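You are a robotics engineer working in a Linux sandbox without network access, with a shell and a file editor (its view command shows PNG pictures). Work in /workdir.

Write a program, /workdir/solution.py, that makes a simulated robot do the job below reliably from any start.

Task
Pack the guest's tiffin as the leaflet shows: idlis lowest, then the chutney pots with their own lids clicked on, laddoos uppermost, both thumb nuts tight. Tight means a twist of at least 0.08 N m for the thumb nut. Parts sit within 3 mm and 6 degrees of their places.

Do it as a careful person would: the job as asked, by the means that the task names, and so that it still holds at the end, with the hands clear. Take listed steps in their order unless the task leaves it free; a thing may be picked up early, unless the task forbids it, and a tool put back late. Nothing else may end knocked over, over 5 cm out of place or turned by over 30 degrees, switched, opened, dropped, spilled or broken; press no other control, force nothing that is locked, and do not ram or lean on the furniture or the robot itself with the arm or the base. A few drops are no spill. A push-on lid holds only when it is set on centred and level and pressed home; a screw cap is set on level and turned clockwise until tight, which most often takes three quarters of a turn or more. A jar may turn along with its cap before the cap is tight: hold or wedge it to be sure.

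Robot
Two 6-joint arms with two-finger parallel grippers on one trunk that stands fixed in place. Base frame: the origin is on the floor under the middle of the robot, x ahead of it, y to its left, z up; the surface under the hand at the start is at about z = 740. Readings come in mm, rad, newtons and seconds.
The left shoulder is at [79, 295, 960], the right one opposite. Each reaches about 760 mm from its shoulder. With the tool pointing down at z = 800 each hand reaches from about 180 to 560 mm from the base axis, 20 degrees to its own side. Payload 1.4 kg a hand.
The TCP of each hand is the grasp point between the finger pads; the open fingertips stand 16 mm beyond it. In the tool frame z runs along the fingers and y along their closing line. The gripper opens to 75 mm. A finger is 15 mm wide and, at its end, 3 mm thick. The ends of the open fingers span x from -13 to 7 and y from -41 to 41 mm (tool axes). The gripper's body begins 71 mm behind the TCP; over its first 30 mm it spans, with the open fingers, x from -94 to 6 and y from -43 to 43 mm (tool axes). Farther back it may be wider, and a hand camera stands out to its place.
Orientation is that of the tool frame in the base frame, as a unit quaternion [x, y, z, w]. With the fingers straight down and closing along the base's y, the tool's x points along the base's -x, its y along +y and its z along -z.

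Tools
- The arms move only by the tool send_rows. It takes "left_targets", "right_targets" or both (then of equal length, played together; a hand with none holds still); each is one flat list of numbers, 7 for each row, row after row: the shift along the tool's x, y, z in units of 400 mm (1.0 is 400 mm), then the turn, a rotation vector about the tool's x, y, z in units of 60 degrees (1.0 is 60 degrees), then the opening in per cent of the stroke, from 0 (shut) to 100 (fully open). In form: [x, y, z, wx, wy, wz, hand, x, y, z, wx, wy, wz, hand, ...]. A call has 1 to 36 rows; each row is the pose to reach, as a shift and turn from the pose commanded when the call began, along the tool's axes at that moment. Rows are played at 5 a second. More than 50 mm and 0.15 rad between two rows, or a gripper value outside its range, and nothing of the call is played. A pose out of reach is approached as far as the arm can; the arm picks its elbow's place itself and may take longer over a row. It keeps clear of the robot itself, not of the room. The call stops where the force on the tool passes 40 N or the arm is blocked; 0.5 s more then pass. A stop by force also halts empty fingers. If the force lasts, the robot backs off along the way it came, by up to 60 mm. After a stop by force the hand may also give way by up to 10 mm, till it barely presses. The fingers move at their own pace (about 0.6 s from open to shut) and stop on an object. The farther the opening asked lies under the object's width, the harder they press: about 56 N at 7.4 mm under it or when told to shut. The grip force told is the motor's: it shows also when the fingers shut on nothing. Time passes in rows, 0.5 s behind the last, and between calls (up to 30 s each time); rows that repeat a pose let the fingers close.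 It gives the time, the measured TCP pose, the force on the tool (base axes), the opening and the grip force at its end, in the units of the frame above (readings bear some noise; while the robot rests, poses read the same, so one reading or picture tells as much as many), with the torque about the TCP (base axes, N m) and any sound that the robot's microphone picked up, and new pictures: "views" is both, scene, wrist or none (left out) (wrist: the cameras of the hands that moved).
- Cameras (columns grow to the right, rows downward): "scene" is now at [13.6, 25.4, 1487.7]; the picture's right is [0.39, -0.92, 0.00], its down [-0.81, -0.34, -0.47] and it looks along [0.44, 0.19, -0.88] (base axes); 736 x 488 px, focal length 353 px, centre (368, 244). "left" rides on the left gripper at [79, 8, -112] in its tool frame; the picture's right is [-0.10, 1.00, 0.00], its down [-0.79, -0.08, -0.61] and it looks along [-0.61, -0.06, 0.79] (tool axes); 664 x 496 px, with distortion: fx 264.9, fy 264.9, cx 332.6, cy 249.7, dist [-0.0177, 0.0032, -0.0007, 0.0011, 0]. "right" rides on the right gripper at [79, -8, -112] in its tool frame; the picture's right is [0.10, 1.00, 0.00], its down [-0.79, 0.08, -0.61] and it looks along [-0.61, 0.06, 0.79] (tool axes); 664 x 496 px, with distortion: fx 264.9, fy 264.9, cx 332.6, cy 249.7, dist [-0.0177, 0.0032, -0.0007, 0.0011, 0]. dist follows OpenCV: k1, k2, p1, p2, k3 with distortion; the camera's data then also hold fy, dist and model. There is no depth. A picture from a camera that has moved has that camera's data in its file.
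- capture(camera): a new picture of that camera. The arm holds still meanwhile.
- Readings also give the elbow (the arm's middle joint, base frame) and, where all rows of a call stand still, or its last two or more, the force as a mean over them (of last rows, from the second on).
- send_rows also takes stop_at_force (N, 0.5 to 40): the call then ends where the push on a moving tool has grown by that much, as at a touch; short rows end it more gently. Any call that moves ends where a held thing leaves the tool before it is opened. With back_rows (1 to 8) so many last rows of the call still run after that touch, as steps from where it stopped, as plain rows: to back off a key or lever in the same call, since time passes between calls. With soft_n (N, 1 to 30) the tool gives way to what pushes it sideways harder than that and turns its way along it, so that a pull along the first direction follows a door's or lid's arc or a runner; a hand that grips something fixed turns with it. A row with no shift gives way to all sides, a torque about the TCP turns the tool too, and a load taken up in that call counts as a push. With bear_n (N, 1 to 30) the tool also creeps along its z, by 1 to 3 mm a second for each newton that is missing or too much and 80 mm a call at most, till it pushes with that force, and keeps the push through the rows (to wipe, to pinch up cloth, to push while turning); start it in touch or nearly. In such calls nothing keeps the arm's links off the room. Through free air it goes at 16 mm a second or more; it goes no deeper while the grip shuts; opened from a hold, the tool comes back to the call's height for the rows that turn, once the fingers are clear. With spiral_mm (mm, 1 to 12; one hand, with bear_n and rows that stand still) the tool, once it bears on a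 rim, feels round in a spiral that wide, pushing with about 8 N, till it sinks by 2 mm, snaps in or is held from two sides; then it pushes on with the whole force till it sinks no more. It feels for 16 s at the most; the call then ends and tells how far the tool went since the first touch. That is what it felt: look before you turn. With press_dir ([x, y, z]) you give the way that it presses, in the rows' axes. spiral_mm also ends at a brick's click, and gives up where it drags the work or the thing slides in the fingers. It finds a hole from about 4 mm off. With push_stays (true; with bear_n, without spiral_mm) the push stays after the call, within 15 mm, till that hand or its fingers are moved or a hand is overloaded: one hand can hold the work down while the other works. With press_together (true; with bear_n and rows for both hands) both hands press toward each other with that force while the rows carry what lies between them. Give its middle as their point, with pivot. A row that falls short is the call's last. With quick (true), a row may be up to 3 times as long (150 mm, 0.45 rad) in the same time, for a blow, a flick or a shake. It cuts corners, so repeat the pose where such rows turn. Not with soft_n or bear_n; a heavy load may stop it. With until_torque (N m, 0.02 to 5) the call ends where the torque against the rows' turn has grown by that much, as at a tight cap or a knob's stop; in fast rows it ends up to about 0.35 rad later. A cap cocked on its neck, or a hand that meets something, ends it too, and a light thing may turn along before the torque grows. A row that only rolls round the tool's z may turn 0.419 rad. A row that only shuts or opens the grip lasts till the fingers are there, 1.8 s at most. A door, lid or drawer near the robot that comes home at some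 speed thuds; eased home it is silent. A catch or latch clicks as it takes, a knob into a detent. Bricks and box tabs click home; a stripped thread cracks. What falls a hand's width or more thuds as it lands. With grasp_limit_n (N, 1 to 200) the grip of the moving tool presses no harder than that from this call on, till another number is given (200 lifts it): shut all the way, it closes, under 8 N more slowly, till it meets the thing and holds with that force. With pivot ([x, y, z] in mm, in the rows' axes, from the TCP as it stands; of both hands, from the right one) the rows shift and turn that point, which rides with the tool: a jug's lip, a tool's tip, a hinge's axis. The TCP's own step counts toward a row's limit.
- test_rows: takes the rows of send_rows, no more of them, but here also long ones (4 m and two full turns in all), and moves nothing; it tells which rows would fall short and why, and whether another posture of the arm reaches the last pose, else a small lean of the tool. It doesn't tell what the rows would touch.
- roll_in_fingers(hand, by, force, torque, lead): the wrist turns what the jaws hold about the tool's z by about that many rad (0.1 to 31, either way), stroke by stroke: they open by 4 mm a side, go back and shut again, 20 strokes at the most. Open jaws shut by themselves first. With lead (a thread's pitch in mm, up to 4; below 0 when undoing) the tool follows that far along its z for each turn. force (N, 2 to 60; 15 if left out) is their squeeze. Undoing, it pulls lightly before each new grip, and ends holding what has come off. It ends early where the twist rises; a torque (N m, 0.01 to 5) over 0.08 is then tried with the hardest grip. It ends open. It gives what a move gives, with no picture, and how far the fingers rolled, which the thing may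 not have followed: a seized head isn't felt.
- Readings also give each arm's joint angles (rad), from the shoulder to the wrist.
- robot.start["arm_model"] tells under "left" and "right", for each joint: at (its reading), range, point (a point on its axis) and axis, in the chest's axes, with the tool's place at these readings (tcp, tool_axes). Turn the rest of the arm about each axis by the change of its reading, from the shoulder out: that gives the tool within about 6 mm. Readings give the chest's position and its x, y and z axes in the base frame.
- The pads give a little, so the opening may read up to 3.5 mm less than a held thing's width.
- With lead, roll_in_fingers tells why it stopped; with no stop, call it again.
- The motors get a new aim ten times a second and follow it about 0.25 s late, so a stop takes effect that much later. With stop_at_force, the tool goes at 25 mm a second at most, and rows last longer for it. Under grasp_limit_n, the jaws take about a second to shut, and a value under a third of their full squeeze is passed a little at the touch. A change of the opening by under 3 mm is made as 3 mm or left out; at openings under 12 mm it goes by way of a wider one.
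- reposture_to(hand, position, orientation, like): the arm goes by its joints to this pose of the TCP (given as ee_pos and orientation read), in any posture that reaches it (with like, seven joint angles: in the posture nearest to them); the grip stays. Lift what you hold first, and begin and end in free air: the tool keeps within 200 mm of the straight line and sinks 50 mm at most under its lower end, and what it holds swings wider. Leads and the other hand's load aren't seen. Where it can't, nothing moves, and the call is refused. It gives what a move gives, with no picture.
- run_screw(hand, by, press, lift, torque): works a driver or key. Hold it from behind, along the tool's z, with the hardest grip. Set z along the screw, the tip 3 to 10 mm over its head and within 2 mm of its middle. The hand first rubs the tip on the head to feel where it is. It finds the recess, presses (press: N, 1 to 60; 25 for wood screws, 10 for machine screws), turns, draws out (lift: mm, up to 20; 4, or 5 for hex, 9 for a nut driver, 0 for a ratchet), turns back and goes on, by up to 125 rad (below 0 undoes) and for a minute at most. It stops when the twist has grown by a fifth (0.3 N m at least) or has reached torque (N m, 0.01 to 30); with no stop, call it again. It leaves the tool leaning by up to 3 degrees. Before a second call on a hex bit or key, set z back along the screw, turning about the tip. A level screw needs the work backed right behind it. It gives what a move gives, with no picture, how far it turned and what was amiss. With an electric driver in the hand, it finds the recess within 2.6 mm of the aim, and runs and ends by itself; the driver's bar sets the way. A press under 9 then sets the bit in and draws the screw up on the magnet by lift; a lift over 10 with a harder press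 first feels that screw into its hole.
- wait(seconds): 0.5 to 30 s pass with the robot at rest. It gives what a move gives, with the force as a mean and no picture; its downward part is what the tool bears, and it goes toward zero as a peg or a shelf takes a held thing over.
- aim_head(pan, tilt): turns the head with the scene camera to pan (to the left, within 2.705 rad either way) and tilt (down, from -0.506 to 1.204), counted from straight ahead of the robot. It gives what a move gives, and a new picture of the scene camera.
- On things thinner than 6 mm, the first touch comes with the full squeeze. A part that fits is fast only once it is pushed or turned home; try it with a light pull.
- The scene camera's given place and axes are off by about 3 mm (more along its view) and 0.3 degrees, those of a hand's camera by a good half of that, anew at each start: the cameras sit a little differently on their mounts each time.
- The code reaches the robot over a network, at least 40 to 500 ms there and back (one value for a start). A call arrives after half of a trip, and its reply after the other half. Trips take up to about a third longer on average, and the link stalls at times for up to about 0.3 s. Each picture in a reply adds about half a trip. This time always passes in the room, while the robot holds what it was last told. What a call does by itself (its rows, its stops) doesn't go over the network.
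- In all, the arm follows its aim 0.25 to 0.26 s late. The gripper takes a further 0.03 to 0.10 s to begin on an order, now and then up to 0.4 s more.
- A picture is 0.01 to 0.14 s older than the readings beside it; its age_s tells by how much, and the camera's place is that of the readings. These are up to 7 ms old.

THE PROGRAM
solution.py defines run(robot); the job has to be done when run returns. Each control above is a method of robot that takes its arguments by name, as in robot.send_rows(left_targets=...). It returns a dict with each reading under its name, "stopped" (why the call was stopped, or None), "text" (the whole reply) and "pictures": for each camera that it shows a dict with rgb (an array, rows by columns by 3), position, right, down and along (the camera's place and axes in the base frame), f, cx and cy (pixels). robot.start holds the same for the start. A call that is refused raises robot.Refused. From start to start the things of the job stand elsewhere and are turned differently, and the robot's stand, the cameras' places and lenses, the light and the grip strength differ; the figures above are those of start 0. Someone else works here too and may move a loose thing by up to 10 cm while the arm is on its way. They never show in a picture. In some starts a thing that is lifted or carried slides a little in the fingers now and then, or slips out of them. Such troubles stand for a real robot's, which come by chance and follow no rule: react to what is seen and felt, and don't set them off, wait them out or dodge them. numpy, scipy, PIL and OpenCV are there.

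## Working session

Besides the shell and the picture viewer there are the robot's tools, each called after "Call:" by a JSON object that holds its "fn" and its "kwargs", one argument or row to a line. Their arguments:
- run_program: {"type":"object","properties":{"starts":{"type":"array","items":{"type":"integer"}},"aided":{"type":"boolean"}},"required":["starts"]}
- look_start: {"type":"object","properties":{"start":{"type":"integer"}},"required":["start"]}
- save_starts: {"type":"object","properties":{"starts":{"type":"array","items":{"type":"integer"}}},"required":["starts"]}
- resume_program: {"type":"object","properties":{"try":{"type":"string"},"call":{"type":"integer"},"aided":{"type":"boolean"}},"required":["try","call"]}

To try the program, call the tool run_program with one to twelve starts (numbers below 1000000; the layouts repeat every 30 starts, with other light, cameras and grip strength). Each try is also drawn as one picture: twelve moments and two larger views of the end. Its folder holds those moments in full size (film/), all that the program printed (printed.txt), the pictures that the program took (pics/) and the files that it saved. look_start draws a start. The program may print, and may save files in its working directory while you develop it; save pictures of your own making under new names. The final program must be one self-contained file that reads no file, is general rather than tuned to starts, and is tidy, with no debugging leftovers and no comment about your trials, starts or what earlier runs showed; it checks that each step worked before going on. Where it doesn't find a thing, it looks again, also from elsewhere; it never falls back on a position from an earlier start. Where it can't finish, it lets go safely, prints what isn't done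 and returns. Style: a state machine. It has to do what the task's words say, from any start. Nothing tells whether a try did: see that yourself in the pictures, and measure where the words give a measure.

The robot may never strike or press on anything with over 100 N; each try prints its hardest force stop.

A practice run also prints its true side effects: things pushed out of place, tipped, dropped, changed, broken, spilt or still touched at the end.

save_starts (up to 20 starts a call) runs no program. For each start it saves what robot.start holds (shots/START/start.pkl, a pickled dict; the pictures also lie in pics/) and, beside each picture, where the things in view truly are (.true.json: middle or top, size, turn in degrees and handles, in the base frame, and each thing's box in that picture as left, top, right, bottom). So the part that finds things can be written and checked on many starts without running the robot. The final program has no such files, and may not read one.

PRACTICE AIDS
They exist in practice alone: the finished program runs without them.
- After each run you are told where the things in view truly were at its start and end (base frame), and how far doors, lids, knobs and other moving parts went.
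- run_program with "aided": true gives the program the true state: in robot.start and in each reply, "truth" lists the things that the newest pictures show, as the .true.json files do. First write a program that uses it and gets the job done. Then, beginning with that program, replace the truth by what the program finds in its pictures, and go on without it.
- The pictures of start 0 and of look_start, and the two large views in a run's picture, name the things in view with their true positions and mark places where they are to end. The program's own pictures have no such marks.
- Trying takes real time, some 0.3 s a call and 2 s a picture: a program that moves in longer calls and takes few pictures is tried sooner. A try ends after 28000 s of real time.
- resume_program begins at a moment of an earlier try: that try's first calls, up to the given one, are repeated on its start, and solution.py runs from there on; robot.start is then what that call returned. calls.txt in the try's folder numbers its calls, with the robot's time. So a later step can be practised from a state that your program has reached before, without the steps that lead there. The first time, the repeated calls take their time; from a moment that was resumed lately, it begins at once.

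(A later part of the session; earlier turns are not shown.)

```bash
cd /workdir; cat src/06_world.py
```

```text
# ------------------------------------------------------------------ the table and what is on it

LYING = spread(0.1, 10, 15, 0.2)
WANDER = spread(0.09, 0.09, 0.35, 0.35)
SLIDING = spread(5, 5, 3, 3) * [1, 1, 1, 1, 0.3, 1]
TRUSTED, SURE, AT_ODDS = 0.55, 0.75, 30.0


class Thing(Body):
    def __init__(self, belief, kind):
        super().__init__(belief, None, np.eye(4), LYING)
        self.kind = kind
        self.exposed = 0.0      # share of its outline that the last picture should have shown
        self.doubted = False    # it was not seen where it should have been
        self.pinch = None       # where it is held, tool axes
        self.failed_grasps = []
        self.turns = 0.0        # of a nut on its thread

    @property
    def held(self):
        return self.parent is not None and not isinstance(self.parent, Thing)

    @property
    def loose(self):
        return self.parent is None

    def jolt(self, share=1.0):
        """Allows for this thing's having been bumped, or having slid in the fingers."""
        if self.held:
            turning = [1, 1, 1] if self.kind.skin is None else [0, 0, 0] if self.kind.food else [0.3, 0.5, 0]
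            self.loosen(share * SLIDING * [*turning, 1, 1, 1], self.pinch)
        elif self.loose:
            self.belief.loosen(self, share * spread(0, 5, 8, 0))
        else:
            guided = self.parent.kind is not TIN
            self.belief.loosen(self, share * (spread(0, 0.3, 0.3, 0) if guided else spread(0, 0, 3, 0)))
            self.parent.jolt(share if guided else 0.5 * share)

    def put_on(self, base):
        """Takes it that this thing was let go on another, or on the table, and may have settled."""
        placed = self.pose()
        if base is None:
            floor = TRAY_Z if self.kind.food and placed[2, 3] > (TABLE_Z + TRAY_Z) / 2 else TABLE_Z
            return self.reset(None, pose(rot_z(yaw_of(placed)), [*placed[:2, 3], floor]), spread(0.1, 3, 3, 0.2))
        if base.kind is TIN:
            x, y, _ = carry(inverse(base.pose()), placed[:3, 3])
            return self.reset(base, pose(np.eye(3), [x, y, TIN_FLOOR]), spread(0.2, 0, 2.0, 0.4))
        self.pass_to(base, spread(2, 1.5, 1.5, 1.5) if self.kind.skin is None else spread(0.5, 0, 2.0, 1.0))
        if self.kind.skin is not None:
            self.local = pose(np.eye(3), self.local[:3, 3])

    def align_with(self, place):
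        """Of a part's two like ends, calls that one its first which points the way of `place`."""
        if self.local[:3, 0] @ place[:3, 0] < 0:
            self.local = self.local @ pose(rot_z(np.pi), np.zeros(3))

    def seat(self, place):
        """Takes it that the rods hold this thing right at its place."""
        self.reset(self.parent, place, spread(0.15, 0.4, 0.4, 0.4))

    def hides(self, eye, points):
        """Which of these points (base frame) this thing covers for an eye above them."""
        back = inverse(self.pose())
        points, rays = carry(back, points), carry(back, eye) - carry(back, points)
        rays /= norm(rays)[:, None]
        z, climb = points[:, 2], rays[:, 2]
        hidden = np.zeros(len(points), bool)
        for x, bore, radius, low, high, rounding in self.kind.drums:
            start, flat = points[:, :2] - [x, 0], rays[:, :2]
            a, b = np.sum(flat * flat, axis=1) + 1e-9, np.sum(start * flat, axis=1)
            room = b * b - a * (np.sum(start * start, axis=1) - (radius + 0.7 - 0.15 * rounding) ** 2)
            near, far = ((-b + sign * np.sqrt(np.maximum(room, 0))) / a for sign in (-1, 1))
            entry = np.where((norm(start) < bore) & (z > low), far, np.maximum(near, 4))
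            hidden |= (room > 0) & (far > 4) & (z + entry * climb < high - 0.2 * rounding) & (z + far * climb > low)
        return hidden


def opened(mask, size):
    """What remains of a region of the plan when all that is narrower than `size` is taken away."""
    return cv2.morphologyEx(mask.astype(np.uint8), cv2.MORPH_OPEN, square(size)) > 0


def distance_to(mask):
    """The distance from a region of the plan, negative within it."""
    outside, inside = (cv2.distanceTransform(m.astype(np.uint8), cv2.DIST_L2, 5) for m in (~mask, mask))
    return np.clip(CELL * (outside - inside), -200, 200)


def hull_of(xy):
    mask = np.zeros(PLAN.shape[:2], np.uint8)
    if len(xy):
        cv2.fillConvexPoly(mask, cv2.convexHull(np.round(cells(xy)).astype(np.int32)), 1)
    return mask > 0


class Room:
    """The fixed things on and around the table, as the head sees them.

    Large pale things (walls, leaflets) count as tall and may lean away; others count as low.
    """

    def __init__(self):
        self.bare, self.green, self.pale = np.zeros((3, *PLAN.shape[:2]), bool)
        self.tall, self.low, self.tray = np.full((3, *PLAN.shape[:2]), 200, np.float32)
        self.front, self.eye = PLAN[0, 0, 0], None

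    def take_in(self, picture, lens):
        colours, shown = plan_view(picture, lens, TABLE_Z + 5)
        self.bare |= shown & (likeness(colours, "table") > 0.5) & (colours.mean(axis=2) > 40)
        self.green |= shown & (likeness(colours, "tray") > 0.5)
        self.pale |= shown & (colours[..., 2] > 1.07 * colours[..., 0]) & (colours.mean(axis=2) > 60)
        self.eye = lens[:3, 3]

    def work_out(self, things):
        """Makes the maps of distances, leaving out what the known things hide."""
        for thing in things:
            for solid in [solid for solid in thing.kind.drums if solid[2] > ROD_RADIUS]:
                points = carry(thing.pose(), skin_of([solid], 8.0))
                shadow = self.eye + (points - self.eye) * (self.eye[2] - TABLE_Z) / (self.eye[2] - points[:, 2:])
                self.bare |= hull_of(np.vstack([points, shadow])[:, :2])
        _, labels, stats, _ = cv2.connectedComponentsWithStats(opened(self.green, 8).astype(np.uint8))
        tray = hull_of(PLAN[(labels > 0) & (stats[labels, cv2.CC_STAT_AREA] * CELL ** 2 > 8000)])
        solid = ~opened(self.bare, 22) & (distance_to(tray) > 12)
        share = (~solid).mean(axis=1)
        first = np.argmax(share > 0.6 * share.max())
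        solid[:first + 8] = opened(solid, 60)[first + 8]
        solid = opened(solid, 20)
        tall = opened(solid & ~opened(~self.pale, 70), 110)
        self.front = PLAN[first, 0, 0]
        self.tall, self.low, self.tray = distance_to(tall), distance_to(solid), distance_to(tray)

    def gaps(self, points):
        """How far points are from the robot's stand, from the fixed things and from the tray's rim."""
        x, y, z = points.T
        height, at = z - TABLE_Z, cells(points[:, :2])
        return np.minimum.reduce([np.maximum(x - 157, z - 925), x - 90,
                                  sample(self.tall, cells(np.c_[x - 0.6 * height, y])) + 8,
                                  np.maximum(sample(self.low, at) + 0.3 * height, height - 110),
                                  np.maximum(np.abs(sample(self.tray, at) + 4) - 4, height - 10)])

    def free(self, points):
        """How far within the bare table these places lie, or within the tray if they are at its height."""
        at = cells(points[..., :2])
        table = np.minimum.reduce([points[..., 0] - self.front, sample(self.low, at), sample(self.tray, at)])
        return np.where(points[..., 2] > TABLE_Z + 2, -sample(self.tray, at) - 6, table)


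def adrift(camera):
    """Whether too little is known of a camera's axes to look for each thing by itself."""
    return norm(camera.doubt()[:3]) > 1.2 * DEG


class World:
    """All that is known of the things, and the means to learn more from a picture."""

    def __init__(self):
        self.belief = Belief()
        self.things = []
        self.missing = [Thing(self.belief, kind) for kind in KINDS for _ in range(kind.count)]
        self.room = Room()

    def of_kind(self, kind):
        return [thing for thing in self.things if thing.kind is kind]

    def tiffin(self):
        """The frame and the flat parts on it, lowest first."""
        parts = [thing for thing in self.things if thing.kind.skin is None and isinstance(thing.parent, Thing)]
        return self.of_kind(FRAME) + sorted(parts, key=lambda part: part.local[2, 3])

    def lose(self, thing):
        self.things.remove(thing)
        self.missing.append(thing)
        thing.reset(None, thing.pose(), LYING)

    def join(self, pot, cap):
        """From now on a pot and its lid are one thing."""
        self.things.remove(cap)
        pot.kind, pot.local = CLOSED[pot.kind], shifted(pot.local, cap.local[:3, 3] * [1, 1, 0])
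        pot.put_on(pot.parent)

    def measure(self, camera, body, sighting):
        placed, J = body.seen_from(camera)
        return sighting.root @ J, sighting.pull - sighting.root @ twist_between(sighting.placed, placed)

    def take_in(self, camera, pairs):
        """Updates the belief with pairs of a body and its sighting."""
        def measure():
            slopes, misfits = zip(*(self.measure(camera, *pair) for pair in pairs))
            return np.vstack(slopes), np.concatenate(misfits)
        if pairs:
            self.belief.update(measure)

    def in_plain_view(self, camera, kind, placed, things):
        """A test for points (camera axes) of a part at this pose: that none of these things covers them."""
        lens = camera.pose()
        way = placed[:3, 3] - lens[:3, 3]
        between = [other for other in things if norm(np.cross(other.pose()[:3, 3] - lens[:3, 3], way)) / norm(way)
                   < other.kind.radius + kind.radius + other.kind.height + kind.height]

        def visible(points):
            points = carry(lens, points)
            return ~np.any([np.zeros(len(points), bool)] + [other.hides(lens[:3, 3], points) for other in between], axis=0)
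        return visible

    def uncovered(self, camera, thing):
        others = [other for other in self.things if other is not thing or thing.kind.skin is None]
        return self.in_plain_view(camera, thing.kind, thing.pose(), others)

    def slack(self, camera, thing):
        """A thing's pose in a camera's axes, and generously how far it may be off."""
        placed, J = thing.seen_from(camera)
        root = in_axes(inverse(camera.pose())) * spread(0.3, 0.5, 1.0, 1.0)
        return placed, 2 * J @ self.belief.P @ J.T + root @ root.T

    def orient(self, picture, camera):
        """Finds how a camera that is not yet calibrated looks at the known things."""
        contours = []
        for thing in self.things:
            placed = thing.seen_from(camera)[0]
            if 60 < placed[2, 3] and norm(placed[:3, 3]) < 520:
                points, _, normals, seen = in_view(picture, thing.kind, placed, None)
                some = slice(None, None, 1 + len(points) // 24)
                if seen > 0.5:
                    contours.append((thing.kind.colour, carry(placed, points[some]), normals[some]))
        if contours:
            J = in_axes(camera.pose()).T @ camera.slopes()
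            return seek(picture, contours, np.zeros(3), 1.5 * J @ self.belief.P @ J.T, 700)
        return np.zeros(6)

    def tin_around(self, thing):
        for tin in self.of_kind(TIN) if thing.kind.skin is not None else []:
            x, y, z = carry(inverse(tin.pose()), thing.pose()[:3, 3])
            if np.hypot(x, y) < TIN_RADIUS and 0 < z < TIN_TOP:
                return tin

    def mirrored(self, camera, thing):
        """Whether a thing is seen against the inside of a tin's wall, whose reflections falsify its outline."""
        way = camera.pose()[:3, 3] - thing.pose()[:3, 3]
        slant = 17 * DEG if thing.kind is IDLI else 37 * DEG    # white on steel shows only from straight above
        return self.tin_around(thing) and (thing.held or way[2] < np.cos(slant) * norm(way))

    def glancing(self, camera, thing):
        """Whether a thing is seen at too flat an angle for its distance to be sure of it."""
        way = camera.pose()[:3, 3] - carry(thing.pose(), thing.kind.face * UP)
        if thing.held:
            return thing.kind is NUT and unit(way)[2] < 0.29
        return unit(way)[2] < min(norm(way) / 700, 0.5)

    def telling(self, thing):
        """The least share of a thing's outline that tells where it is."""
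        return 0.75 if thing.kind is IDLI and self.tin_around(thing) else 0.25

    def recognise(self, picture, thing, placed, slack, visible, least):
        looks = thing.kind.in_shade if self.tin_around(thing) else thing.kind
        sighting = fit(picture, HELD_TIN if thing.held and looks is TIN else looks, placed, slack, visible)
        if sighting and sighting.support > least and sighting.seen > self.telling(thing) and sighting.ends > 0.42:
            if sighting.fill > 0.25 or sighting.support > 0.9 or not thing.loose:
                return sighting

    def follow(self, picture, camera):
        """Refines all things that a picture shows; gives the sightings that agree with each other."""
        lost_bearings = adrift(camera)
        turned_by = nudged(np.eye(4), self.orient(picture, camera)) if lost_bearings else np.eye(4)
        found = {}
        for thing in self.things:
            placed, slack = self.slack(camera, thing)
            if lost_bearings:
                placed, slack = turned_by @ placed, np.diag(spread(1.5, 1.5, 5, 5) ** 2)
            visible = None if lost_bearings else self.uncovered(camera, thing)
            edge_on = (thing.kind.skin is None or thing.held) and self.glancing(camera, thing)
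            unseen = placed[2, 3] < 40 or edge_on or self.mirrored(camera, thing)
            thing.exposed = 0.0 if unseen else in_view(picture, thing.kind, placed, visible)[3]
            if thing.exposed < self.telling(thing) - 0.05:
                thing.exposed = 0.0
            elif sighting := self.recognise(picture, thing, placed, slack, visible, TRUSTED):
                found[thing] = sighting
        while found:
            surprises = self.belief.surprises([self.measure(camera, *pair) for pair in found.items()])
            if max(surprises) < AT_ODDS:
                break
            del found[list(found)[np.argmax(surprises)]]
        if lost_bearings and len(found) < max(3, sum(thing.exposed > 0.7 for thing in self.things) / 2):
            return {}
        self.take_in(camera, list(found.items()))
        self.account_for_rest(picture, camera, found)
        return found

    def account_for_rest(self, picture, camera, found):
        """Adds what is found a little off its place, and doubts what should have shown and does not."""
        tiffin = self.tiffin()
        for thing in sorted(set(self.things) - set(found), key=lambda thing: -thing.exposed * thing.kind.radius):
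            ends = [found[part].ends for part in tiffin if part in found]
            pinned = (thing in tiffin or thing.kind is NUT and thing.parent in tiffin) and max(ends, default=0) > 0.75
            if thing.exposed < 0.35 or pinned or (self.tin_around(thing) and not ends):
                continue
            if self.glancing(camera, thing):
                thing.exposed = 0.0
            elif sighting := self.trace(picture, camera, thing):
                found[thing] = sighting
            elif thing.kind.skin is not None and hinted(picture, thing.kind, thing.seen_from(camera)[0]):
                thing.exposed = 0.0
        for group in [tiffin] + [[thing] for thing in self.things if thing not in tiffin]:
            seen = set(group) & set(found)
            if seen or any(thing.exposed > 0.7 for thing in group):
                group[0].doubted = not seen

    def seek_near(self, picture, camera, thing):
        least = TRUSTED if thing.kind is IDLI and self.tin_around(thing) else SURE
        return self.recognise(picture, thing, *self.slack(camera, thing), self.uncovered(camera, thing), least)

    def trace(self, picture, camera, thing):
        """Looks for a thing a little way off its place."""
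        calm = self.belief.P.copy()
        thing.jolt()
        sighting = self.seek_near(picture, camera, thing)
        if sighting and sighting.seen > 0.35 and self.belief.surprises([self.measure(camera, thing, sighting)])[0] < AT_ODDS:
            self.take_in(camera, [(thing, sighting)])
            return sighting
        self.belief.P = calm

    def discover(self, picture, camera, wanted, least=SURE):
        """Looks all over a picture for things that are missing or are not where they were."""
        lens, wanted, found = camera.pose(), list(wanted), {}
        root = in_axes(inverse(lens)) * spread(0.4, 8, 5, 3)

        def lying_at(placed):
            return [thing for thing in self.things if not thing.held and footprint(thing.kind, thing.pose(), placed[:2, 3], 5)]

        tiffin = self.tiffin()
        if len(tiffin) > 1 and tiffin[0] in wanted:
            wanted.remove(tiffin[0])
            found.update(self.relocate(picture, camera))
        others = [thing for thing in self.things if thing not in wanted]
        sightings = []
        for kind in dict.fromkeys(thing.kind for thing in wanted):
            for placed in candidates(picture, lens, kind, kind.floor):
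                if not set(lying_at(placed)) & set(others) and lies_free(picture, kind, inverse(lens) @ placed) > 0.4:
                    sightings.append(fit(picture, kind, inverse(lens) @ placed, root @ root.T,
                                         self.in_plain_view(camera, kind, placed, others)))
        for sighting in sorted(filter(None, sightings), key=lambda s: -merit(picture, s)):
            placed = lens @ sighting.placed
            placed = pose(rot_z(yaw_of(placed)), [*placed[:2, 3], floor_under(picture, sighting)])
            ways = {thing: 150.0 if thing in self.missing else norm(thing.pose()[:3, 3] - placed[:3, 3])
                    for thing in wanted if thing.kind is sighting.kind}
            thing = min(ways, key=ways.get, default=None)
            if not thing or ways[thing] > 230 or merit(picture, sighting) < least or not set(lying_at(placed)) <= set(wanted):
                continue
            for other in lying_at(placed):
                self.lose(other)
            if thing in self.missing:
                self.missing.remove(thing)
                self.things.append(thing)
            wanted.remove(thing)
            thing.reset(None, placed, LYING)
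            thing.doubted, found[thing] = False, sighting
            self.take_in(camera, [(thing, sighting)])
        return found

    def relocate(self, picture, camera):
        """Looks all over a picture for the tiffin, which shows best by its uppermost tin or its lid."""
        frame, *_, top = [part for part in self.tiffin() if part.kind is not HANDLE]
        was, rest = frame.local, [thing.pose()[:2, 3] for thing in self.of_kind(top.kind) if thing.loose]
        for placed in candidates(picture, camera.pose(), top.kind, top.pose()[2, 3]):
            if norm(placed[:2, 3] - was[:2, 3]) < 130 and all(norm(placed[:2, 3] - at) > 80 for at in rest):
                frame.local = pose(rot_z(wrap(yaw_of(placed) - yaw_of(was), np.pi)) @ was[:3, :3], [*placed[:2, 3], was[2, 3]])
                if sighting := self.trace(picture, camera, top):
                    frame.doubted = False
                    return {top: sighting}
                frame.local = was
        return {}

    def rummage(self, picture, camera, tin):
        """Looks for missing things on the floor of a tin."""
        found = {}
        for thing in [thing for thing in self.missing if thing.kind.skin is not None]:
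            taken = [other.pose()[:3, 3] for other in self.things if other.parent is tin]
            for spot in [np.zeros(3), *arc(0, 0, 24, spacing=18)[:, :3]]:
                thing.reset(tin, pose(np.eye(3), spot + TIN_FLOOR * UP), spread(0.5, 0, 6, 1))
                sighting = not self.mirrored(camera, thing) and self.seek_near(picture, camera, thing)
                if not sighting or sighting.seen < 0.5 or (sighting.fill < 0.25 and thing.kind is not IDLI):
                    continue
                if all(norm(carry(camera.pose(), sighting.placed[:3, 3]) - at) > 28 for at in taken):
                    self.missing.remove(thing)
                    self.things.append(thing)
                    self.take_in(camera, [(thing, sighting)])
                    thing.doubted, found[thing] = False, sighting
                    break
        return found

    def unaccounted(self):
        return self.missing + [thing for thing in self.things if thing.doubted and thing.loose]


class Hand:
    """The estimate of where one gripper and its camera truly are."""

    def __init__(self, world, start, side):
        self.world, self.side = world, side
        self.chain = Chain(start, side)
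        self.linkage = Linkage(world.belief, self.chain)
        self.tool = Body(world.belief, self.linkage, np.eye(4), WANDER)
        mount = inverse(self.chain.tool) @ Picture(start["pictures"][side], np.ones(3)).given
        self.camera = Body(world.belief, self.tool, mount, spread(0.2, 0.2, 1.6, 1.6))
        self.width, self.whites = STROKE, []

    @property
    def calibrated(self):
        return not adrift(self.camera)

    def read(self, reply):
        reading = pose(Rotation.from_quat(reply[self.side + "_orientation"]).as_matrix(), reply[self.side + "_ee_pos"])
        moved = twist_between(self.linkage.reading, reading)
        way = norm(moved[3:]) + 200 * norm(moved[:3])
        self.width = reply[self.side + "_width"]
        if way > 0.6:
            self.linkage.read(np.array(reply[self.side + "_joint angles"])[Chain.MOVING], reading)
            kept = 0.93 * np.exp(-way / 200)
            self.tool.local = blend(np.eye(4), self.tool.local, kept)
            stretched = 1 + min(self.linkage.straying(self.linkage.pose()) / 0.13, 3) ** 2
            self.world.belief.fade(self.tool, kept, WANDER * np.repeat([1, stretched], 3))

    def picture(self, reply):
        """The hand camera's picture; its first pictures, from high above, tell the table's colour."""
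        if len(self.whites) < 5:
            self.whites.append(Picture(reply["pictures"][self.side]).white)
        picture = Picture(reply["pictures"][self.side], np.median(self.whites, axis=0))
        picture.hide_hand(inverse(self.camera.local), self.width)
        return picture

    def find_fingers(self, picture):
        """Learns how the camera sits from the outline of the fully open fingers."""
        sighting = fit(picture, FINGERS, inverse(self.camera.local), np.diag(spread(0.2, 0.2, 2, 2) ** 2))
        if sighting and sighting.support > 0.7:
            self.world.take_in(self.camera, [(self.tool, sighting)])


class Head:
    def __init__(self, world):
        self.world = world
        self.neck = Body(world.belief, None, np.eye(4), np.zeros(6))
        self.camera = Body(world.belief, self.neck, np.eye(4), spread(0.3, 0.3, 2.5, 4.0))

    def picture(self, reply):
        picture = Picture(reply["pictures"]["scene"])
        self.neck.reset(None, picture.given, spread(0.05, 0.05, 0.5, 0.5))
        return picture
```

```bash
cd /workdir; cat src/07_planning.py
```

```text
# ------------------------------------------------------------------ planning

LEEWAY = 0.05           # rad that joints keep from their limits
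PITCHES = np.array([0, 8, 16, 24, 32, 39, 45, 51]) * DEG
BACKWARD = np.array([-16, -24, -30]) * DEG      # pitches for small things right ahead of the robot's stand
STEEP_VIEW = 32 * DEG   # the pitch up to which the hand's camera sees into the tiffin
HOVER = 45.0            # way of the fingers from the first look to the grasp
ELBOW_ROOM = 30.0       # that the frame keeps from other things
SNUG = 4                # by which the fingers open around a thing inside a tin
ROD_ROOM = 2.0          # more than from other things, as the hand cannot slide off a rod's end
BRUSHING = -1.5         # the least gap at which a finger still gets by
NUT_PLAY = 9            # by which the fingers open between two strokes
WRIST_OFFSET = 44.0     # of the roll axis from the fingertips
KEEP_AHEAD, KEEP_ABOVE = 164.0, 945.0       # the robot keeps a hand's corners ahead of its stand or above it


@dataclass
class Grip:
    """How a kind of part is taken."""
    height: float       # of the pinch above the part's foot
    depth: float        # of the fingertips below the pinch
    width: float        # of the part between the fingers
    gap: float          # how much wider the fingers come
    force: float
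    weight: float = 0.2
    inset: float = 7.0  # of the pinch from the fingers' straight edge
    give: float = 0.0   # how far it may be set down out of level and still settle
    early: float = 0.0  # how far above its place in a tin it is let go
    short: float = 0.0  # and how much nearer the tin's middle, as it rolls outward


GRIPS = {FRAME: Grip(ROD_TOP - 28, 12, 6, 24, 200, weight=3.3), TIN: Grip(TIN_TOP - 12, 12, 3, 20, 200, weight=0.8),
         LID: Grip(KNOB_TOP - 8, 7, 2 * KNOB_RADIUS, 18, 50), HANDLE: Grip(GRIP_Z, 9, 2 * GRIP_RADIUS, 18, 50),
         IDLI: Grip(10.5, 4.5, 40, 12, 1.5, inset=5.5, give=17 * DEG, early=6, short=1.5),
         LADDOO: Grip(16, 4.5, 32, 12, 1.5, inset=5.5, give=9 * DEG, early=3, short=0.5),
         NUT: Grip(8, 5, 23, 14, 18), **{pot: Grip(21, 6, 36, 14, 14) for pot in POTS},
         **{cap: Grip(6.5, 4.5, 40, 14, 14) for cap in CAPS},
         **{pot: Grip(CAP_SEAT + 6.5, 4.5, 40, 14, 14) for pot in CLOSED.values()}}
# Rings on which a fingertip can bear on a part to draw it along, the surest first.
DRAG_RINGS = {LID: [arc(0, LID_TOP, radius, spacing=8)[:, :3] for radius in (27, 40)],
              HANDLE: [np.array([[x, 0, STRIP_TOP] for x in (-52, 52)])],
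              **{cap: [arc(0, cap.height, 1)[:, :3]] for cap in CAPS}}


def pinch_point(grip, pitch):
    """The point between the fingers at which they hold a part."""
    inset = grip.inset * (1 - 0.35 * pitch)
    return np.array([FINGER_X - inset, 0, FINGER_END - (grip.depth - inset * np.sin(pitch)) / np.cos(pitch)])


def grasps(kind):
    """Tool poses in a part's axes, by family; those of a family differ only by the part's symmetry."""
    grip = GRIPS[kind]
    if kind is TIN:
        holds = [((TIN_RADIUS - 2) * heading(a), a + side * 90 * DEG)
                 for a in np.arange(60, 121, 10) * DEG for side in (1, -1)]
    elif kind is FRAME:
        holds = [(ROD_X * heading(0), side * a) for a in np.arange(70, 111, 20) * DEG for side in (1, -1)]
    else:
        holds = [(np.zeros(3), yaw) for yaw in (np.arange(0, 180, 15) * DEG if kind is LID else [0.0])]
    families, pitches = [], PITCHES if kind.skin is None or kind.food else [*PITCHES, *BACKWARD]
    for (point, yaw), pitch, roll in itertools.product(holds, pitches, (0, 20, -20, 35, -35) if kind is HANDLE else [0]):
        R = rot([roll * DEG, 0, 0]) @ tool_axes(yaw, pitch)
        families.append(symmetries(kind) @ pose(R, point + grip.height * UP - R @ pinch_point(grip, pitch_of(R))))
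    return np.array(families)


def symmetries(kind):
    step = 180 if kind.skin is None else 5 if kind.food else 10
    return np.array([pose(rot_z(a), np.zeros(3)) for a in np.arange(0, 360, step) * DEG])


def pinch_of(kind, grasp):
    """The point of a part (its own axes) at which a grasp pinches it."""
    return carry(grasp, pinch_point(GRIPS[kind], pitch_of(grasp)))


def pitch_of(tool):
    return np.arccos(np.clip(-tool[..., 2, 2], -1, 1))


class Clutter:
    """All that a hand has to stay clear of."""

    FAR = 25.0

    def __init__(self, world, without=(), stand=None):
        """Leaves some things out, and takes the frame to be at its future stand if that is given."""
        self.room = world.room
        drums = []
        for thing in world.things:
            if thing not in without and not thing.held:
                nudge = 1.5 if thing.kind.food and not thing.loose else 0.0     # which does packed food no harm
                placed = stand if thing.kind is FRAME and stand is not None else thing.pose()
                for x, bore, radius, low, high, rounding in thing.kind.drums:
                    foot = carry(placed, [x, 0, 0])
                    drums.append([*foot[:2], bore, radius - nudge, foot[2] + low, foot[2] + high, rounding])
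        self.drums = np.array(drums).reshape(-1, 7)
        self.rods = np.array([[x, y, z] for x, y, _, radius, low, high, _ in drums if radius == ROD_RADIUS
                              for z in np.arange(high - ROD_RADIUS, low, -4)])

    def gap(self, points, table=TABLE_Z):
        """The least distance from these points to anything."""
        least = min(self.FAR, points[:, 2].min() - table, self.room.gaps(points).min())
        points = points[points[:, 2] < self.drums[:, 5].max(initial=0) + self.FAR]
        if not len(points):
            return least
        low, high = points.min(axis=0) - self.FAR, points.max(axis=0) + self.FAR
        reach = self.drums[:, 3:4]
        near = np.all((self.drums[:, :2] + reach > low[:2]) & (self.drums[:, :2] - reach < high[:2]), axis=1)
        for x, y, bore, radius, foot, top, rounding in self.drums[near & (self.drums[:, 5] > low[2])]:
            px, py, pz = points[points[:, 2] < top + least].T
            if len(px):
                r = np.hypot(px - x, py - y)
                side = np.maximum(r - radius, bore - r) + rounding
                up = np.maximum(pz - top, foot - pz) + rounding
                outside = np.hypot(np.maximum(side, 0), np.maximum(up, 0))
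                least = min(least, (outside + np.minimum(np.maximum(side, up), 0)).min() - rounding)
        return least

    def gap_at(self, tool, shape, table=TABLE_Z, enough=-np.inf):
        """The same for an arm at a pose.  The rods are so thin that they could pass between its points."""
        gap = shape.distances(tool, self.rods).min() - ROD_RADIUS - ROD_ROOM if len(self.rods) else self.FAR
        return gap if gap < enough else min(gap, self.gap(carry(tool, shape.points), table))

    def gap_along(self, poses, shape, table=TABLE_Z, enough=-np.inf):
        least = self.FAR
        for T in poses:
            least = min(least, self.gap_at(T, shape, table, enough))
            if least < enough:
                break
        return least


def straight(start, end, spacing):
    twist = twist_between(start, end)
    count = int(max(norm(twist[3:]), 100 * norm(twist[:3])) / spacing) + 1
    return np.array([nudged(start, twist * k / count) for k in range(count + 1)])


def corners(width):
    """The outermost points of the gripper's body, the fingers' roots and the camera, as columns."""
    body = [[x, side * y, -62, 1] for x, y in ((-94, 43), (6, max(43, width / 2 + 27))) for side in (1, -1)]
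    return np.array(body + [[98, 0, -120, 1], [98, 0, -94, 1]], float).T


def strain(hand, poses, width=0.0):
    """The cost of working near the arm's limits at these poses; endless beyond them."""
    leeway = hand.chain.leeway(hand.linkage.postures(poses)).min(axis=(0, 1))
    x, _, z, _ = np.moveaxis(poses @ corners(width), -2, 0)
    room = np.minimum(np.maximum(x - KEEP_AHEAD, z - KEEP_ABOVE), 4 * (z - TABLE_Z - 7)).min(axis=(0, -1))
    cost = 3 * np.clip(1 - leeway / 0.25, 0, 1) ** 2 + 15 * np.clip(1 - room / 32, 0, 1) ** 2
    return np.where((leeway > LEEWAY) & (room > 0), cost, np.inf)


def crowding(gap):
    """The cost of passing something at this distance."""
    return np.inf if gap < BRUSHING else 12 * np.exp(-gap / 2.5)


def cheapest(costs, extra):
    """The least of costs[i] + extra(i) with its index; extra is dear to work out and never negative."""
    best = (np.inf, None)
    for i in np.argsort(costs):
        if costs[i] >= best[0] - 0.2:
            break
        best = min(best, (costs[i] + extra(i), i), key=lambda pair: pair[0])
    return best


def hover_over(tools, loose):
    """Where the fingers start their way in: along themselves, but straight down into the tiffin."""
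    hovers = tools.copy()
    hovers[..., :3, 3] += 10 * UP - HOVER * (tools[..., :3, 2] if loose else -UP)
    return hovers


def best_pick(hand, clutter, thing, tools):
    """Of these tool poses, the best to come in to and to lift a thing from: cost and index."""
    grip, hovers = GRIPS[thing.kind], hover_over(tools, thing.loose)
    shape, tops = Shape(hand, grip.width + (grip.gap if thing.loose else SNUG)), hovers.copy()
    if not thing.loose:
        tops[:, 2, 3] = tools[:, 2, 3] + rise_over(clutter, thing.pose())
    costs = strain(hand, np.array([tools, tops]), shape.width)
    for other, failed in thing.failed_grasps:
        if other is hand:
            costs += 6 * (np.abs(tools[:, :3] - failed[:3]) / [0.3, 0.3, 0.3, 15] < 1).all(axis=(1, 2))
    return cheapest(costs, lambda i: crowding(clutter.gap_along(straight(tools[i], hovers[i], 20), shape, TABLE_Z - 8, BRUSHING)))


def best_place(hand, clutter, kind, tools, rise, extra=0.0):
    """Of these tool poses, the best to come straight down to from `rise` above: cost and index."""
    tops = tools.copy()
    tops[:, 2, 3] += rise
    shape = Shape(hand, GRIPS[kind].width + SNUG)
    return cheapest(strain(hand, np.array([tools, tops])) + extra,
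                    lambda i: crowding(clutter.gap_at(tools[i], shape, TABLE_Z - 8, BRUSHING)))


def rise_over(clutter, place):
    """How far over its place a part must be to be clear of all around it."""
    near = norm(clutter.drums[:, :2] - place[:2, 3]) - clutter.drums[:, 3] < 100
    return max(clutter.drums[near, 5].max(initial=TABLE_Z) + 14 - place[2, 3], 30.0)


def leaned(tools, lean, foot):
    """Tool poses turned along the closing line about a part's foot (tool axes), on which it will rock back."""
    R = rot([0, -lean, 0])
    return tools @ pose(R, foot - R @ foot)


def plan_place(hand, clutter, kind, place, in_hand):
    """Cost and the part's pose for letting it go at `place` as it sits in the hand."""
    packing = place[2, 3] > TRAY_Z + 0.5
    level = shifted(place, packing * GRIPS[kind].early * UP) @ symmetries(kind) @ inverse(in_hand)
    leans, give = np.arange(-16, 17, 4) * DEG, GRIPS[kind].give
    leans = leans[np.abs(leans) <= max(give, 0 if packing else 13 * DEG)]     # on the table, as a last resort
    tools = np.concatenate([leaned(level, lean, in_hand[:3, 3]) for lean in leans])
    extra = np.repeat(np.abs(leans) / (5 * DEG) + 20 * (np.abs(leans) > give), len(level))
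    extra += packing * np.maximum(pitch_of(tools) - STEEP_VIEW, 0) / (2 * DEG)
    cost, index = best_place(hand, clutter, kind, tools, rise_over(clutter, place), extra)
    return cost, None if index is None else tools[index] @ in_hand


class Transfer:
    """How one hand can best bring one of some like things to a place."""

    def __init__(self, hand, world, things, place):
        kind, before, after = things[0].kind, Clutter(world), Clutter(world, without=things)
        families = grasps(kind)
        backward, rolled, _ = families[:, 0, 2, :3].T
        self.hand, self.slants = hand, pitch_of(families[:, 0]) / (20 * DEG) + 18 * np.abs(rolled) + 2.5 * (backward > 0.1)
        self.placing = functools.cache(lambda i: plan_place(hand, after, kind, place, inverse(families[i][0]))[0])
        picks = {}

        def both_ends_cost(i):
            picks[i] = min(((*best_pick(hand, before, thing, thing.pose() @ families[i]), thing) for thing in things),
                           key=lambda pick: pick[0])
            return picks[i][0] + self.placing(i) if np.isfinite(picks[i][0]) else np.inf

        self.cost, best = cheapest(self.slants, both_ends_cost)
        self.thing = self.grasp = None      # the grasp is the tool's pose in the thing's axes
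        if np.isfinite(self.cost):
            self.thing, self.grasp = picks[best][2], families[best][picks[best][1]]

    def ideal_cost(self):
        """The cost if the thing lay where this hand could take it as it likes."""
        return cheapest(self.slants, self.placing)[0]


def lifted(hand, T, height):
    """T raised to a height, and drawn toward the shoulder as far as the arm's reach demands."""
    inward = np.r_[hand.chain.base[:2] - T[:2, 3], 0]
    poses = np.array([shifted(T, max(height - T[2, 3], 0) * UP + share * inward) for share in np.arange(0, 0.6, 0.02)])
    reached = np.isfinite(strain(hand, poses[None]))
    return poses[np.argmax(reached)] if reached.any() else T


def swing(hand, start, end, spacing=12.0):
    """The tool's way between two poses when all joints turn evenly."""
    first, last = hand.chain.solve(np.array([start, end]))
    count = int(max(norm(end[:3, 3] - start[:3, 3]), 150 * np.abs(last - first).max()) / spacing) + 1
    return np.array([start] + [hand.chain.forward(first + (last - first) * k / count) for k in range(1, count)] + [end])


def plan_route(hand, clutter, start, goal, shape):
    """Legs from start to goal, as low as they are clear, or else round a corner; None if there is no way."""
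    if np.isnan(q := hand.chain.solve(np.array([start, goal]))).any():
        return None
    ends, middle = min(clutter.gap_at(T, shape) for T in (start, goal)), hand.chain.forward(q.mean(axis=0))
    turnings = np.array([shifted(middle, way * heading(a * DEG) + (850 - middle[2, 3]) * UP)
                         for way in (100, 200) for a in range(0, 360, 45)])
    routes = [(height, []) for height in (0, 830, 870, 910, 935, 955, 985, 1020, 1060)]
    routes += [(850, [turning]) for turning in turnings[np.isfinite(strain(hand, turnings[None], shape.width))]]
    best, best_gap = None, 3.0
    for height, via in routes:
        if best_gap >= (8 if via else 17):
            break
        stops = [lifted(hand, start, height), *via, lifted(hand, goal, height)]
        up, down = straight(start, stops[0], 12.0), straight(stops[-1], goal, 12.0)
        across = [swing(hand, *pair) for pair in itertools.pairwise(stops)]
        upright = min(clutter.gap_along(leg[1:-1], shape) for leg in (up, down))
        gap = min(clutter.gap_along(np.concatenate(across), shape, enough=best_gap), upright + max(8, 18 - ends))
        if gap > best_gap and upright > min(ends, 3.0) - 3.0:
            best, best_gap = [up, *across, down], gap
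    return best


def plan_view_of(hand, clutter, point, tried):
    """A pose from which the hand's camera looks steeply down on a point, unlike those already tried."""
    poses, costs = [], []
    for yaw, slant, way in itertools.product(np.arange(0, 360, 20) * DEG, np.array([0, 5, 12, 20, 28, 36]) * DEG,
                                             (170, 210, 250, 290, 330)):
        R = tool_axes(yaw, slant - 12 * DEG)
        eye = point + way * (np.cos(slant) * UP - np.sin(slant) * heading(yaw))
        poses.append(pose(R, eye - R @ hand.camera.local[:3, 3]))
        costs.append(slant / (4 * DEG) + way / 80 + norm(twist_between(hand.pose(), poses[-1])[:3])
                     + sum(5.0 for view in tried if view[:3, 1] @ R[:, 1] > 0.6))
    cost, index = cheapest(costs + strain(hand, np.array([poses])), lambda i: crowding(clutter.gap_at(poses[i], hand.shape()) - 10))
    return poses[index] if np.isfinite(cost) else None


def astride(yaw, pitch):
    """The tool's pose for turning a nut whose foot is at the origin."""
    R, grip = tool_axes(yaw, pitch), GRIPS[NUT]
    return pose(R, grip.height * UP - R @ pinch_point(grip, pitch))


def plan_stroke(hand, clutter, seat):
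    """The longest clockwise row of such poses by which a hand can turn a nut down to its seat."""
    shape, strokes = Shape(hand, GRIPS[NUT].width + NUT_PLAY), [[]]
    for pitch in PITCHES[:4]:
        tools = [astride(yaw, pitch) for yaw in np.arange(360, 0, -10) * DEG]
        placed = np.array([[shifted(tool, seat + height * UP) for tool in tools] for height in (0, 25)])
        clear = [cost < 2.5 and clutter.gap_at(tool, shape) > 2.5 for tool, cost in zip(placed[0], strain(hand, placed))]
        strokes += [[tool for tool, _ in run] for free, run in itertools.groupby(zip(2 * tools, 2 * clear), lambda pair: pair[1]) if free]
    return max(strokes, key=len)


def table_spots(xs, ys, yaws, floors=(TABLE_Z,)):
    return np.array([pose(rot_z(yaw), at) for *at, yaw in itertools.product(xs, ys, floors, yaws)])


def spot_gaps(world, thing, spots):
    """For each spot, how far a thing set down there lies within the bare table, and from each other thing."""
    rim = thing.kind.bulk[thing.kind.bulk[:, 2] == 0]
    points = rim @ spots[:, :3, :3].transpose(0, 2, 1) + spots[:, None, :3, 3]
    gaps = {}
    for other in world.things:
        if other is not thing and not other.held:
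            gaps[other] = np.min([norm(spots[:, :2, 3] + x * spots[:, :2, 0] - carry(other.pose(), [at, 0, 0])[:2]) - radius - reach
                                  for x, _, radius, *_ in thing.kind.drums for at, _, reach, *_ in other.kind.drums], axis=0)
    return world.room.free(points).min(axis=1), gaps


def remoteness(hands, spots):
    """The cost of working at these spots with all of these hands."""
    way = np.max([norm(spots[:, :2, 3] - hand.chain.base[:2]) for hand in hands], axis=0)
    return np.maximum(way - 400, 0) / 12 + np.maximum(310 - spots[:, 0, 3], 0) / 8


def plan_drag(hand, world, thing):
    """Cost, tool pose (in the thing's axes) and new spot for drawing a flat thing toward the middle."""
    placed, clutter, best = thing.pose(), Clutter(world, [thing]), (np.inf, None, None)
    toward = np.r_[400, hand.chain.base[1] / 2] - placed[:2, 3]
    spots = np.array([shifted(placed, way * heading(np.arctan2(*toward[::-1]) + turn * DEG))
                      for way in (70, 40) for turn in (0, 25, -25, 50, -50)])
    free, gaps = spot_gaps(world, thing, spots)
    for spot in spots[np.min([free, *gaps.values()], axis=0) > 8][:1]:
        shift = spot[:3, 3] - placed[:3, 3]
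        for rank, ring in enumerate(DRAG_RINGS.get(thing.kind, [])):
            touch = max(carry(placed, ring), key=lambda point: point @ shift)
            rolls = np.array([rot_z(roll * DEG) for roll in (0, 45, -45, 90, -90)])
            tools = np.array([pose(R, touch + 3 * np.sin(pitch) * UP - R @ SHUT_TIP) for yaw in np.arange(0, 360, 15) * DEG
                              for pitch in PITCHES[2:] for R in tool_axes(yaw, pitch) @ rolls])
            ways = np.array([[shifted(tool, by) for tool in tools] for by in (0 * UP, 35 * UP, shift)])
            cost, index = cheapest(strain(hand, ways) + pitch_of(tools) / (20 * DEG), lambda i: crowding(min(
                clutter.gap_along(ways[:, i], Shape(hand, 0), TABLE_Z - 4), Clutter(world).gap_at(tools[i], Shape(hand, 0), 0) + 6)))
            if cost + 3 * rank < best[0]:
                best = cost + 3 * rank, inverse(placed) @ tools[index], spot
    return best


def plan_backdrop(hand, world, over):
    """A pose near `over` at which the hand's camera has the load against the bare table."""
    tools = np.array([shifted(over, way * heading(a * DEG)) for way in (110, 150) for a in range(0, 360, 20)])
    ends = tools @ hand.load.local @ np.array([[x, 0, 0, 1] for x in (-ROD_X, 0, ROD_X)]).T
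    eyes = (tools @ hand.camera.local)[:, :, 3:]
    clutter = Clutter(world)

    def covered(i):
        rays = (ends[i] - eyes[i])[:3].T
        behind = [ends[i, :3].T + rays * share * (TABLE_Z + 15 - ends[i, 2, :, None]) / rays[:, 2:] for share in (0.3, 0.6, 1.0)]
        return 0.3 * (clutter.FAR - clutter.gap(np.vstack(behind), 0)) + crowding(clutter.gap_at(tools[i], hand.shape()) - 8)

    cost, index = cheapest(strain(hand, tools[None]), covered)
    return tools[index] if np.isfinite(cost) else None


# Between the rods and the wall of the lowest tin there is but one way for the hand to each idli's place (frame's axes).
TIGHT_WAYS = np.array([[pose(tool_axes(yaw * DEG, -8 * DEG), IDLI_RING * heading(angle * DEG) + z * UP) for z in (30, 200)]
                       for angle, yaw in ((210, 45), (330, 135), (90, 270))])


def plan_stand(world, hands, frame):
    """Where the frame is to stand so that both hands reach all of it, and the things in the way there."""
    spots = np.concatenate([frame.pose() @ symmetries(FRAME),
                            table_spots(range(270, 460, 10), range(-120, 180, 10), np.arange(0, 360, 15) * DEG)])
    free, gaps = spot_gaps(world, frame, spots)
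    cost = remoteness(hands, spots) + 1e3 * (free < 6)
    cost[2:] += 2 + 1.5 * np.maximum(20 - free[2:], 0)
    for x in (ROD_X + WRIST_OFFSET, -ROD_X - WRIST_OFFSET):
        cost += 3 * np.min([remoteness([hand], spots @ pose(np.eye(3), [x, 0, 0])) for hand in hands], axis=0)
    for way in TIGHT_WAYS:
        cost += np.min([np.full(len(spots), 30), *(strain(hand, spots @ way[:, None]) + 2 * (hand.side == "left") for hand in hands)], axis=0)
    for other, gap in gaps.items():
        fixed = other.kind.food or other.kind is TIN
        cost += np.where(gap < ELBOW_ROOM, 1e3 if fixed else 5.0, 3 * np.clip((65 - gap) / (65 - ELBOW_ROOM), 0, 1) ** 2)
    best = np.argmin(cost)
    return spots[best], [other for other, gap in gaps.items() if gap[best] < ELBOW_ROOM]


def hemmed_in(world, hands, stand):
    """The parts near the frame's stand that no hand could take with ease once the frame is there."""
    clutter = Clutter(world, stand=stand)
    return [thing for thing in world.things
            if thing.kind is not FRAME and not thing.kind.food and norm((thing.pose() - stand)[:2, 3]) < 240
            and all(best_pick(hand, clutter, thing, thing.pose() @ family)[0] > 6 for family in grasps(thing.kind) for hand in hands)]


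def plan_aside(world, hands, thing, stand):
    """Free spots, best first, where these hands can take a thing up again with the fingers straight down."""
    yaws = np.arange(0, 180, 45 if thing.kind.skin is None else 180) * DEG
    spots = table_spots(range(250, 560, 15), range(-420, 430, 15), yaws, {TABLE_Z, thing.kind.floor})
    free, gaps = spot_gaps(world, thing, spots)
    gap = np.min([*gaps.values(), norm(spots[:, :2, 3] - stand[:2, 3]) - FRAME.radius - thing.kind.radius - 25], axis=0)
    cost = remoteness(hands, spots) + 1e3 * (free < 13) + 1e3 * (gap < 20) + np.maximum(55 - gap, 0) / 6
    cost += 10 * (spots[:, 2, 3] != thing.kind.floor)
    return [spots[i] for i in np.argsort(cost)[:40:8] if cost[i] < 1e3]
```

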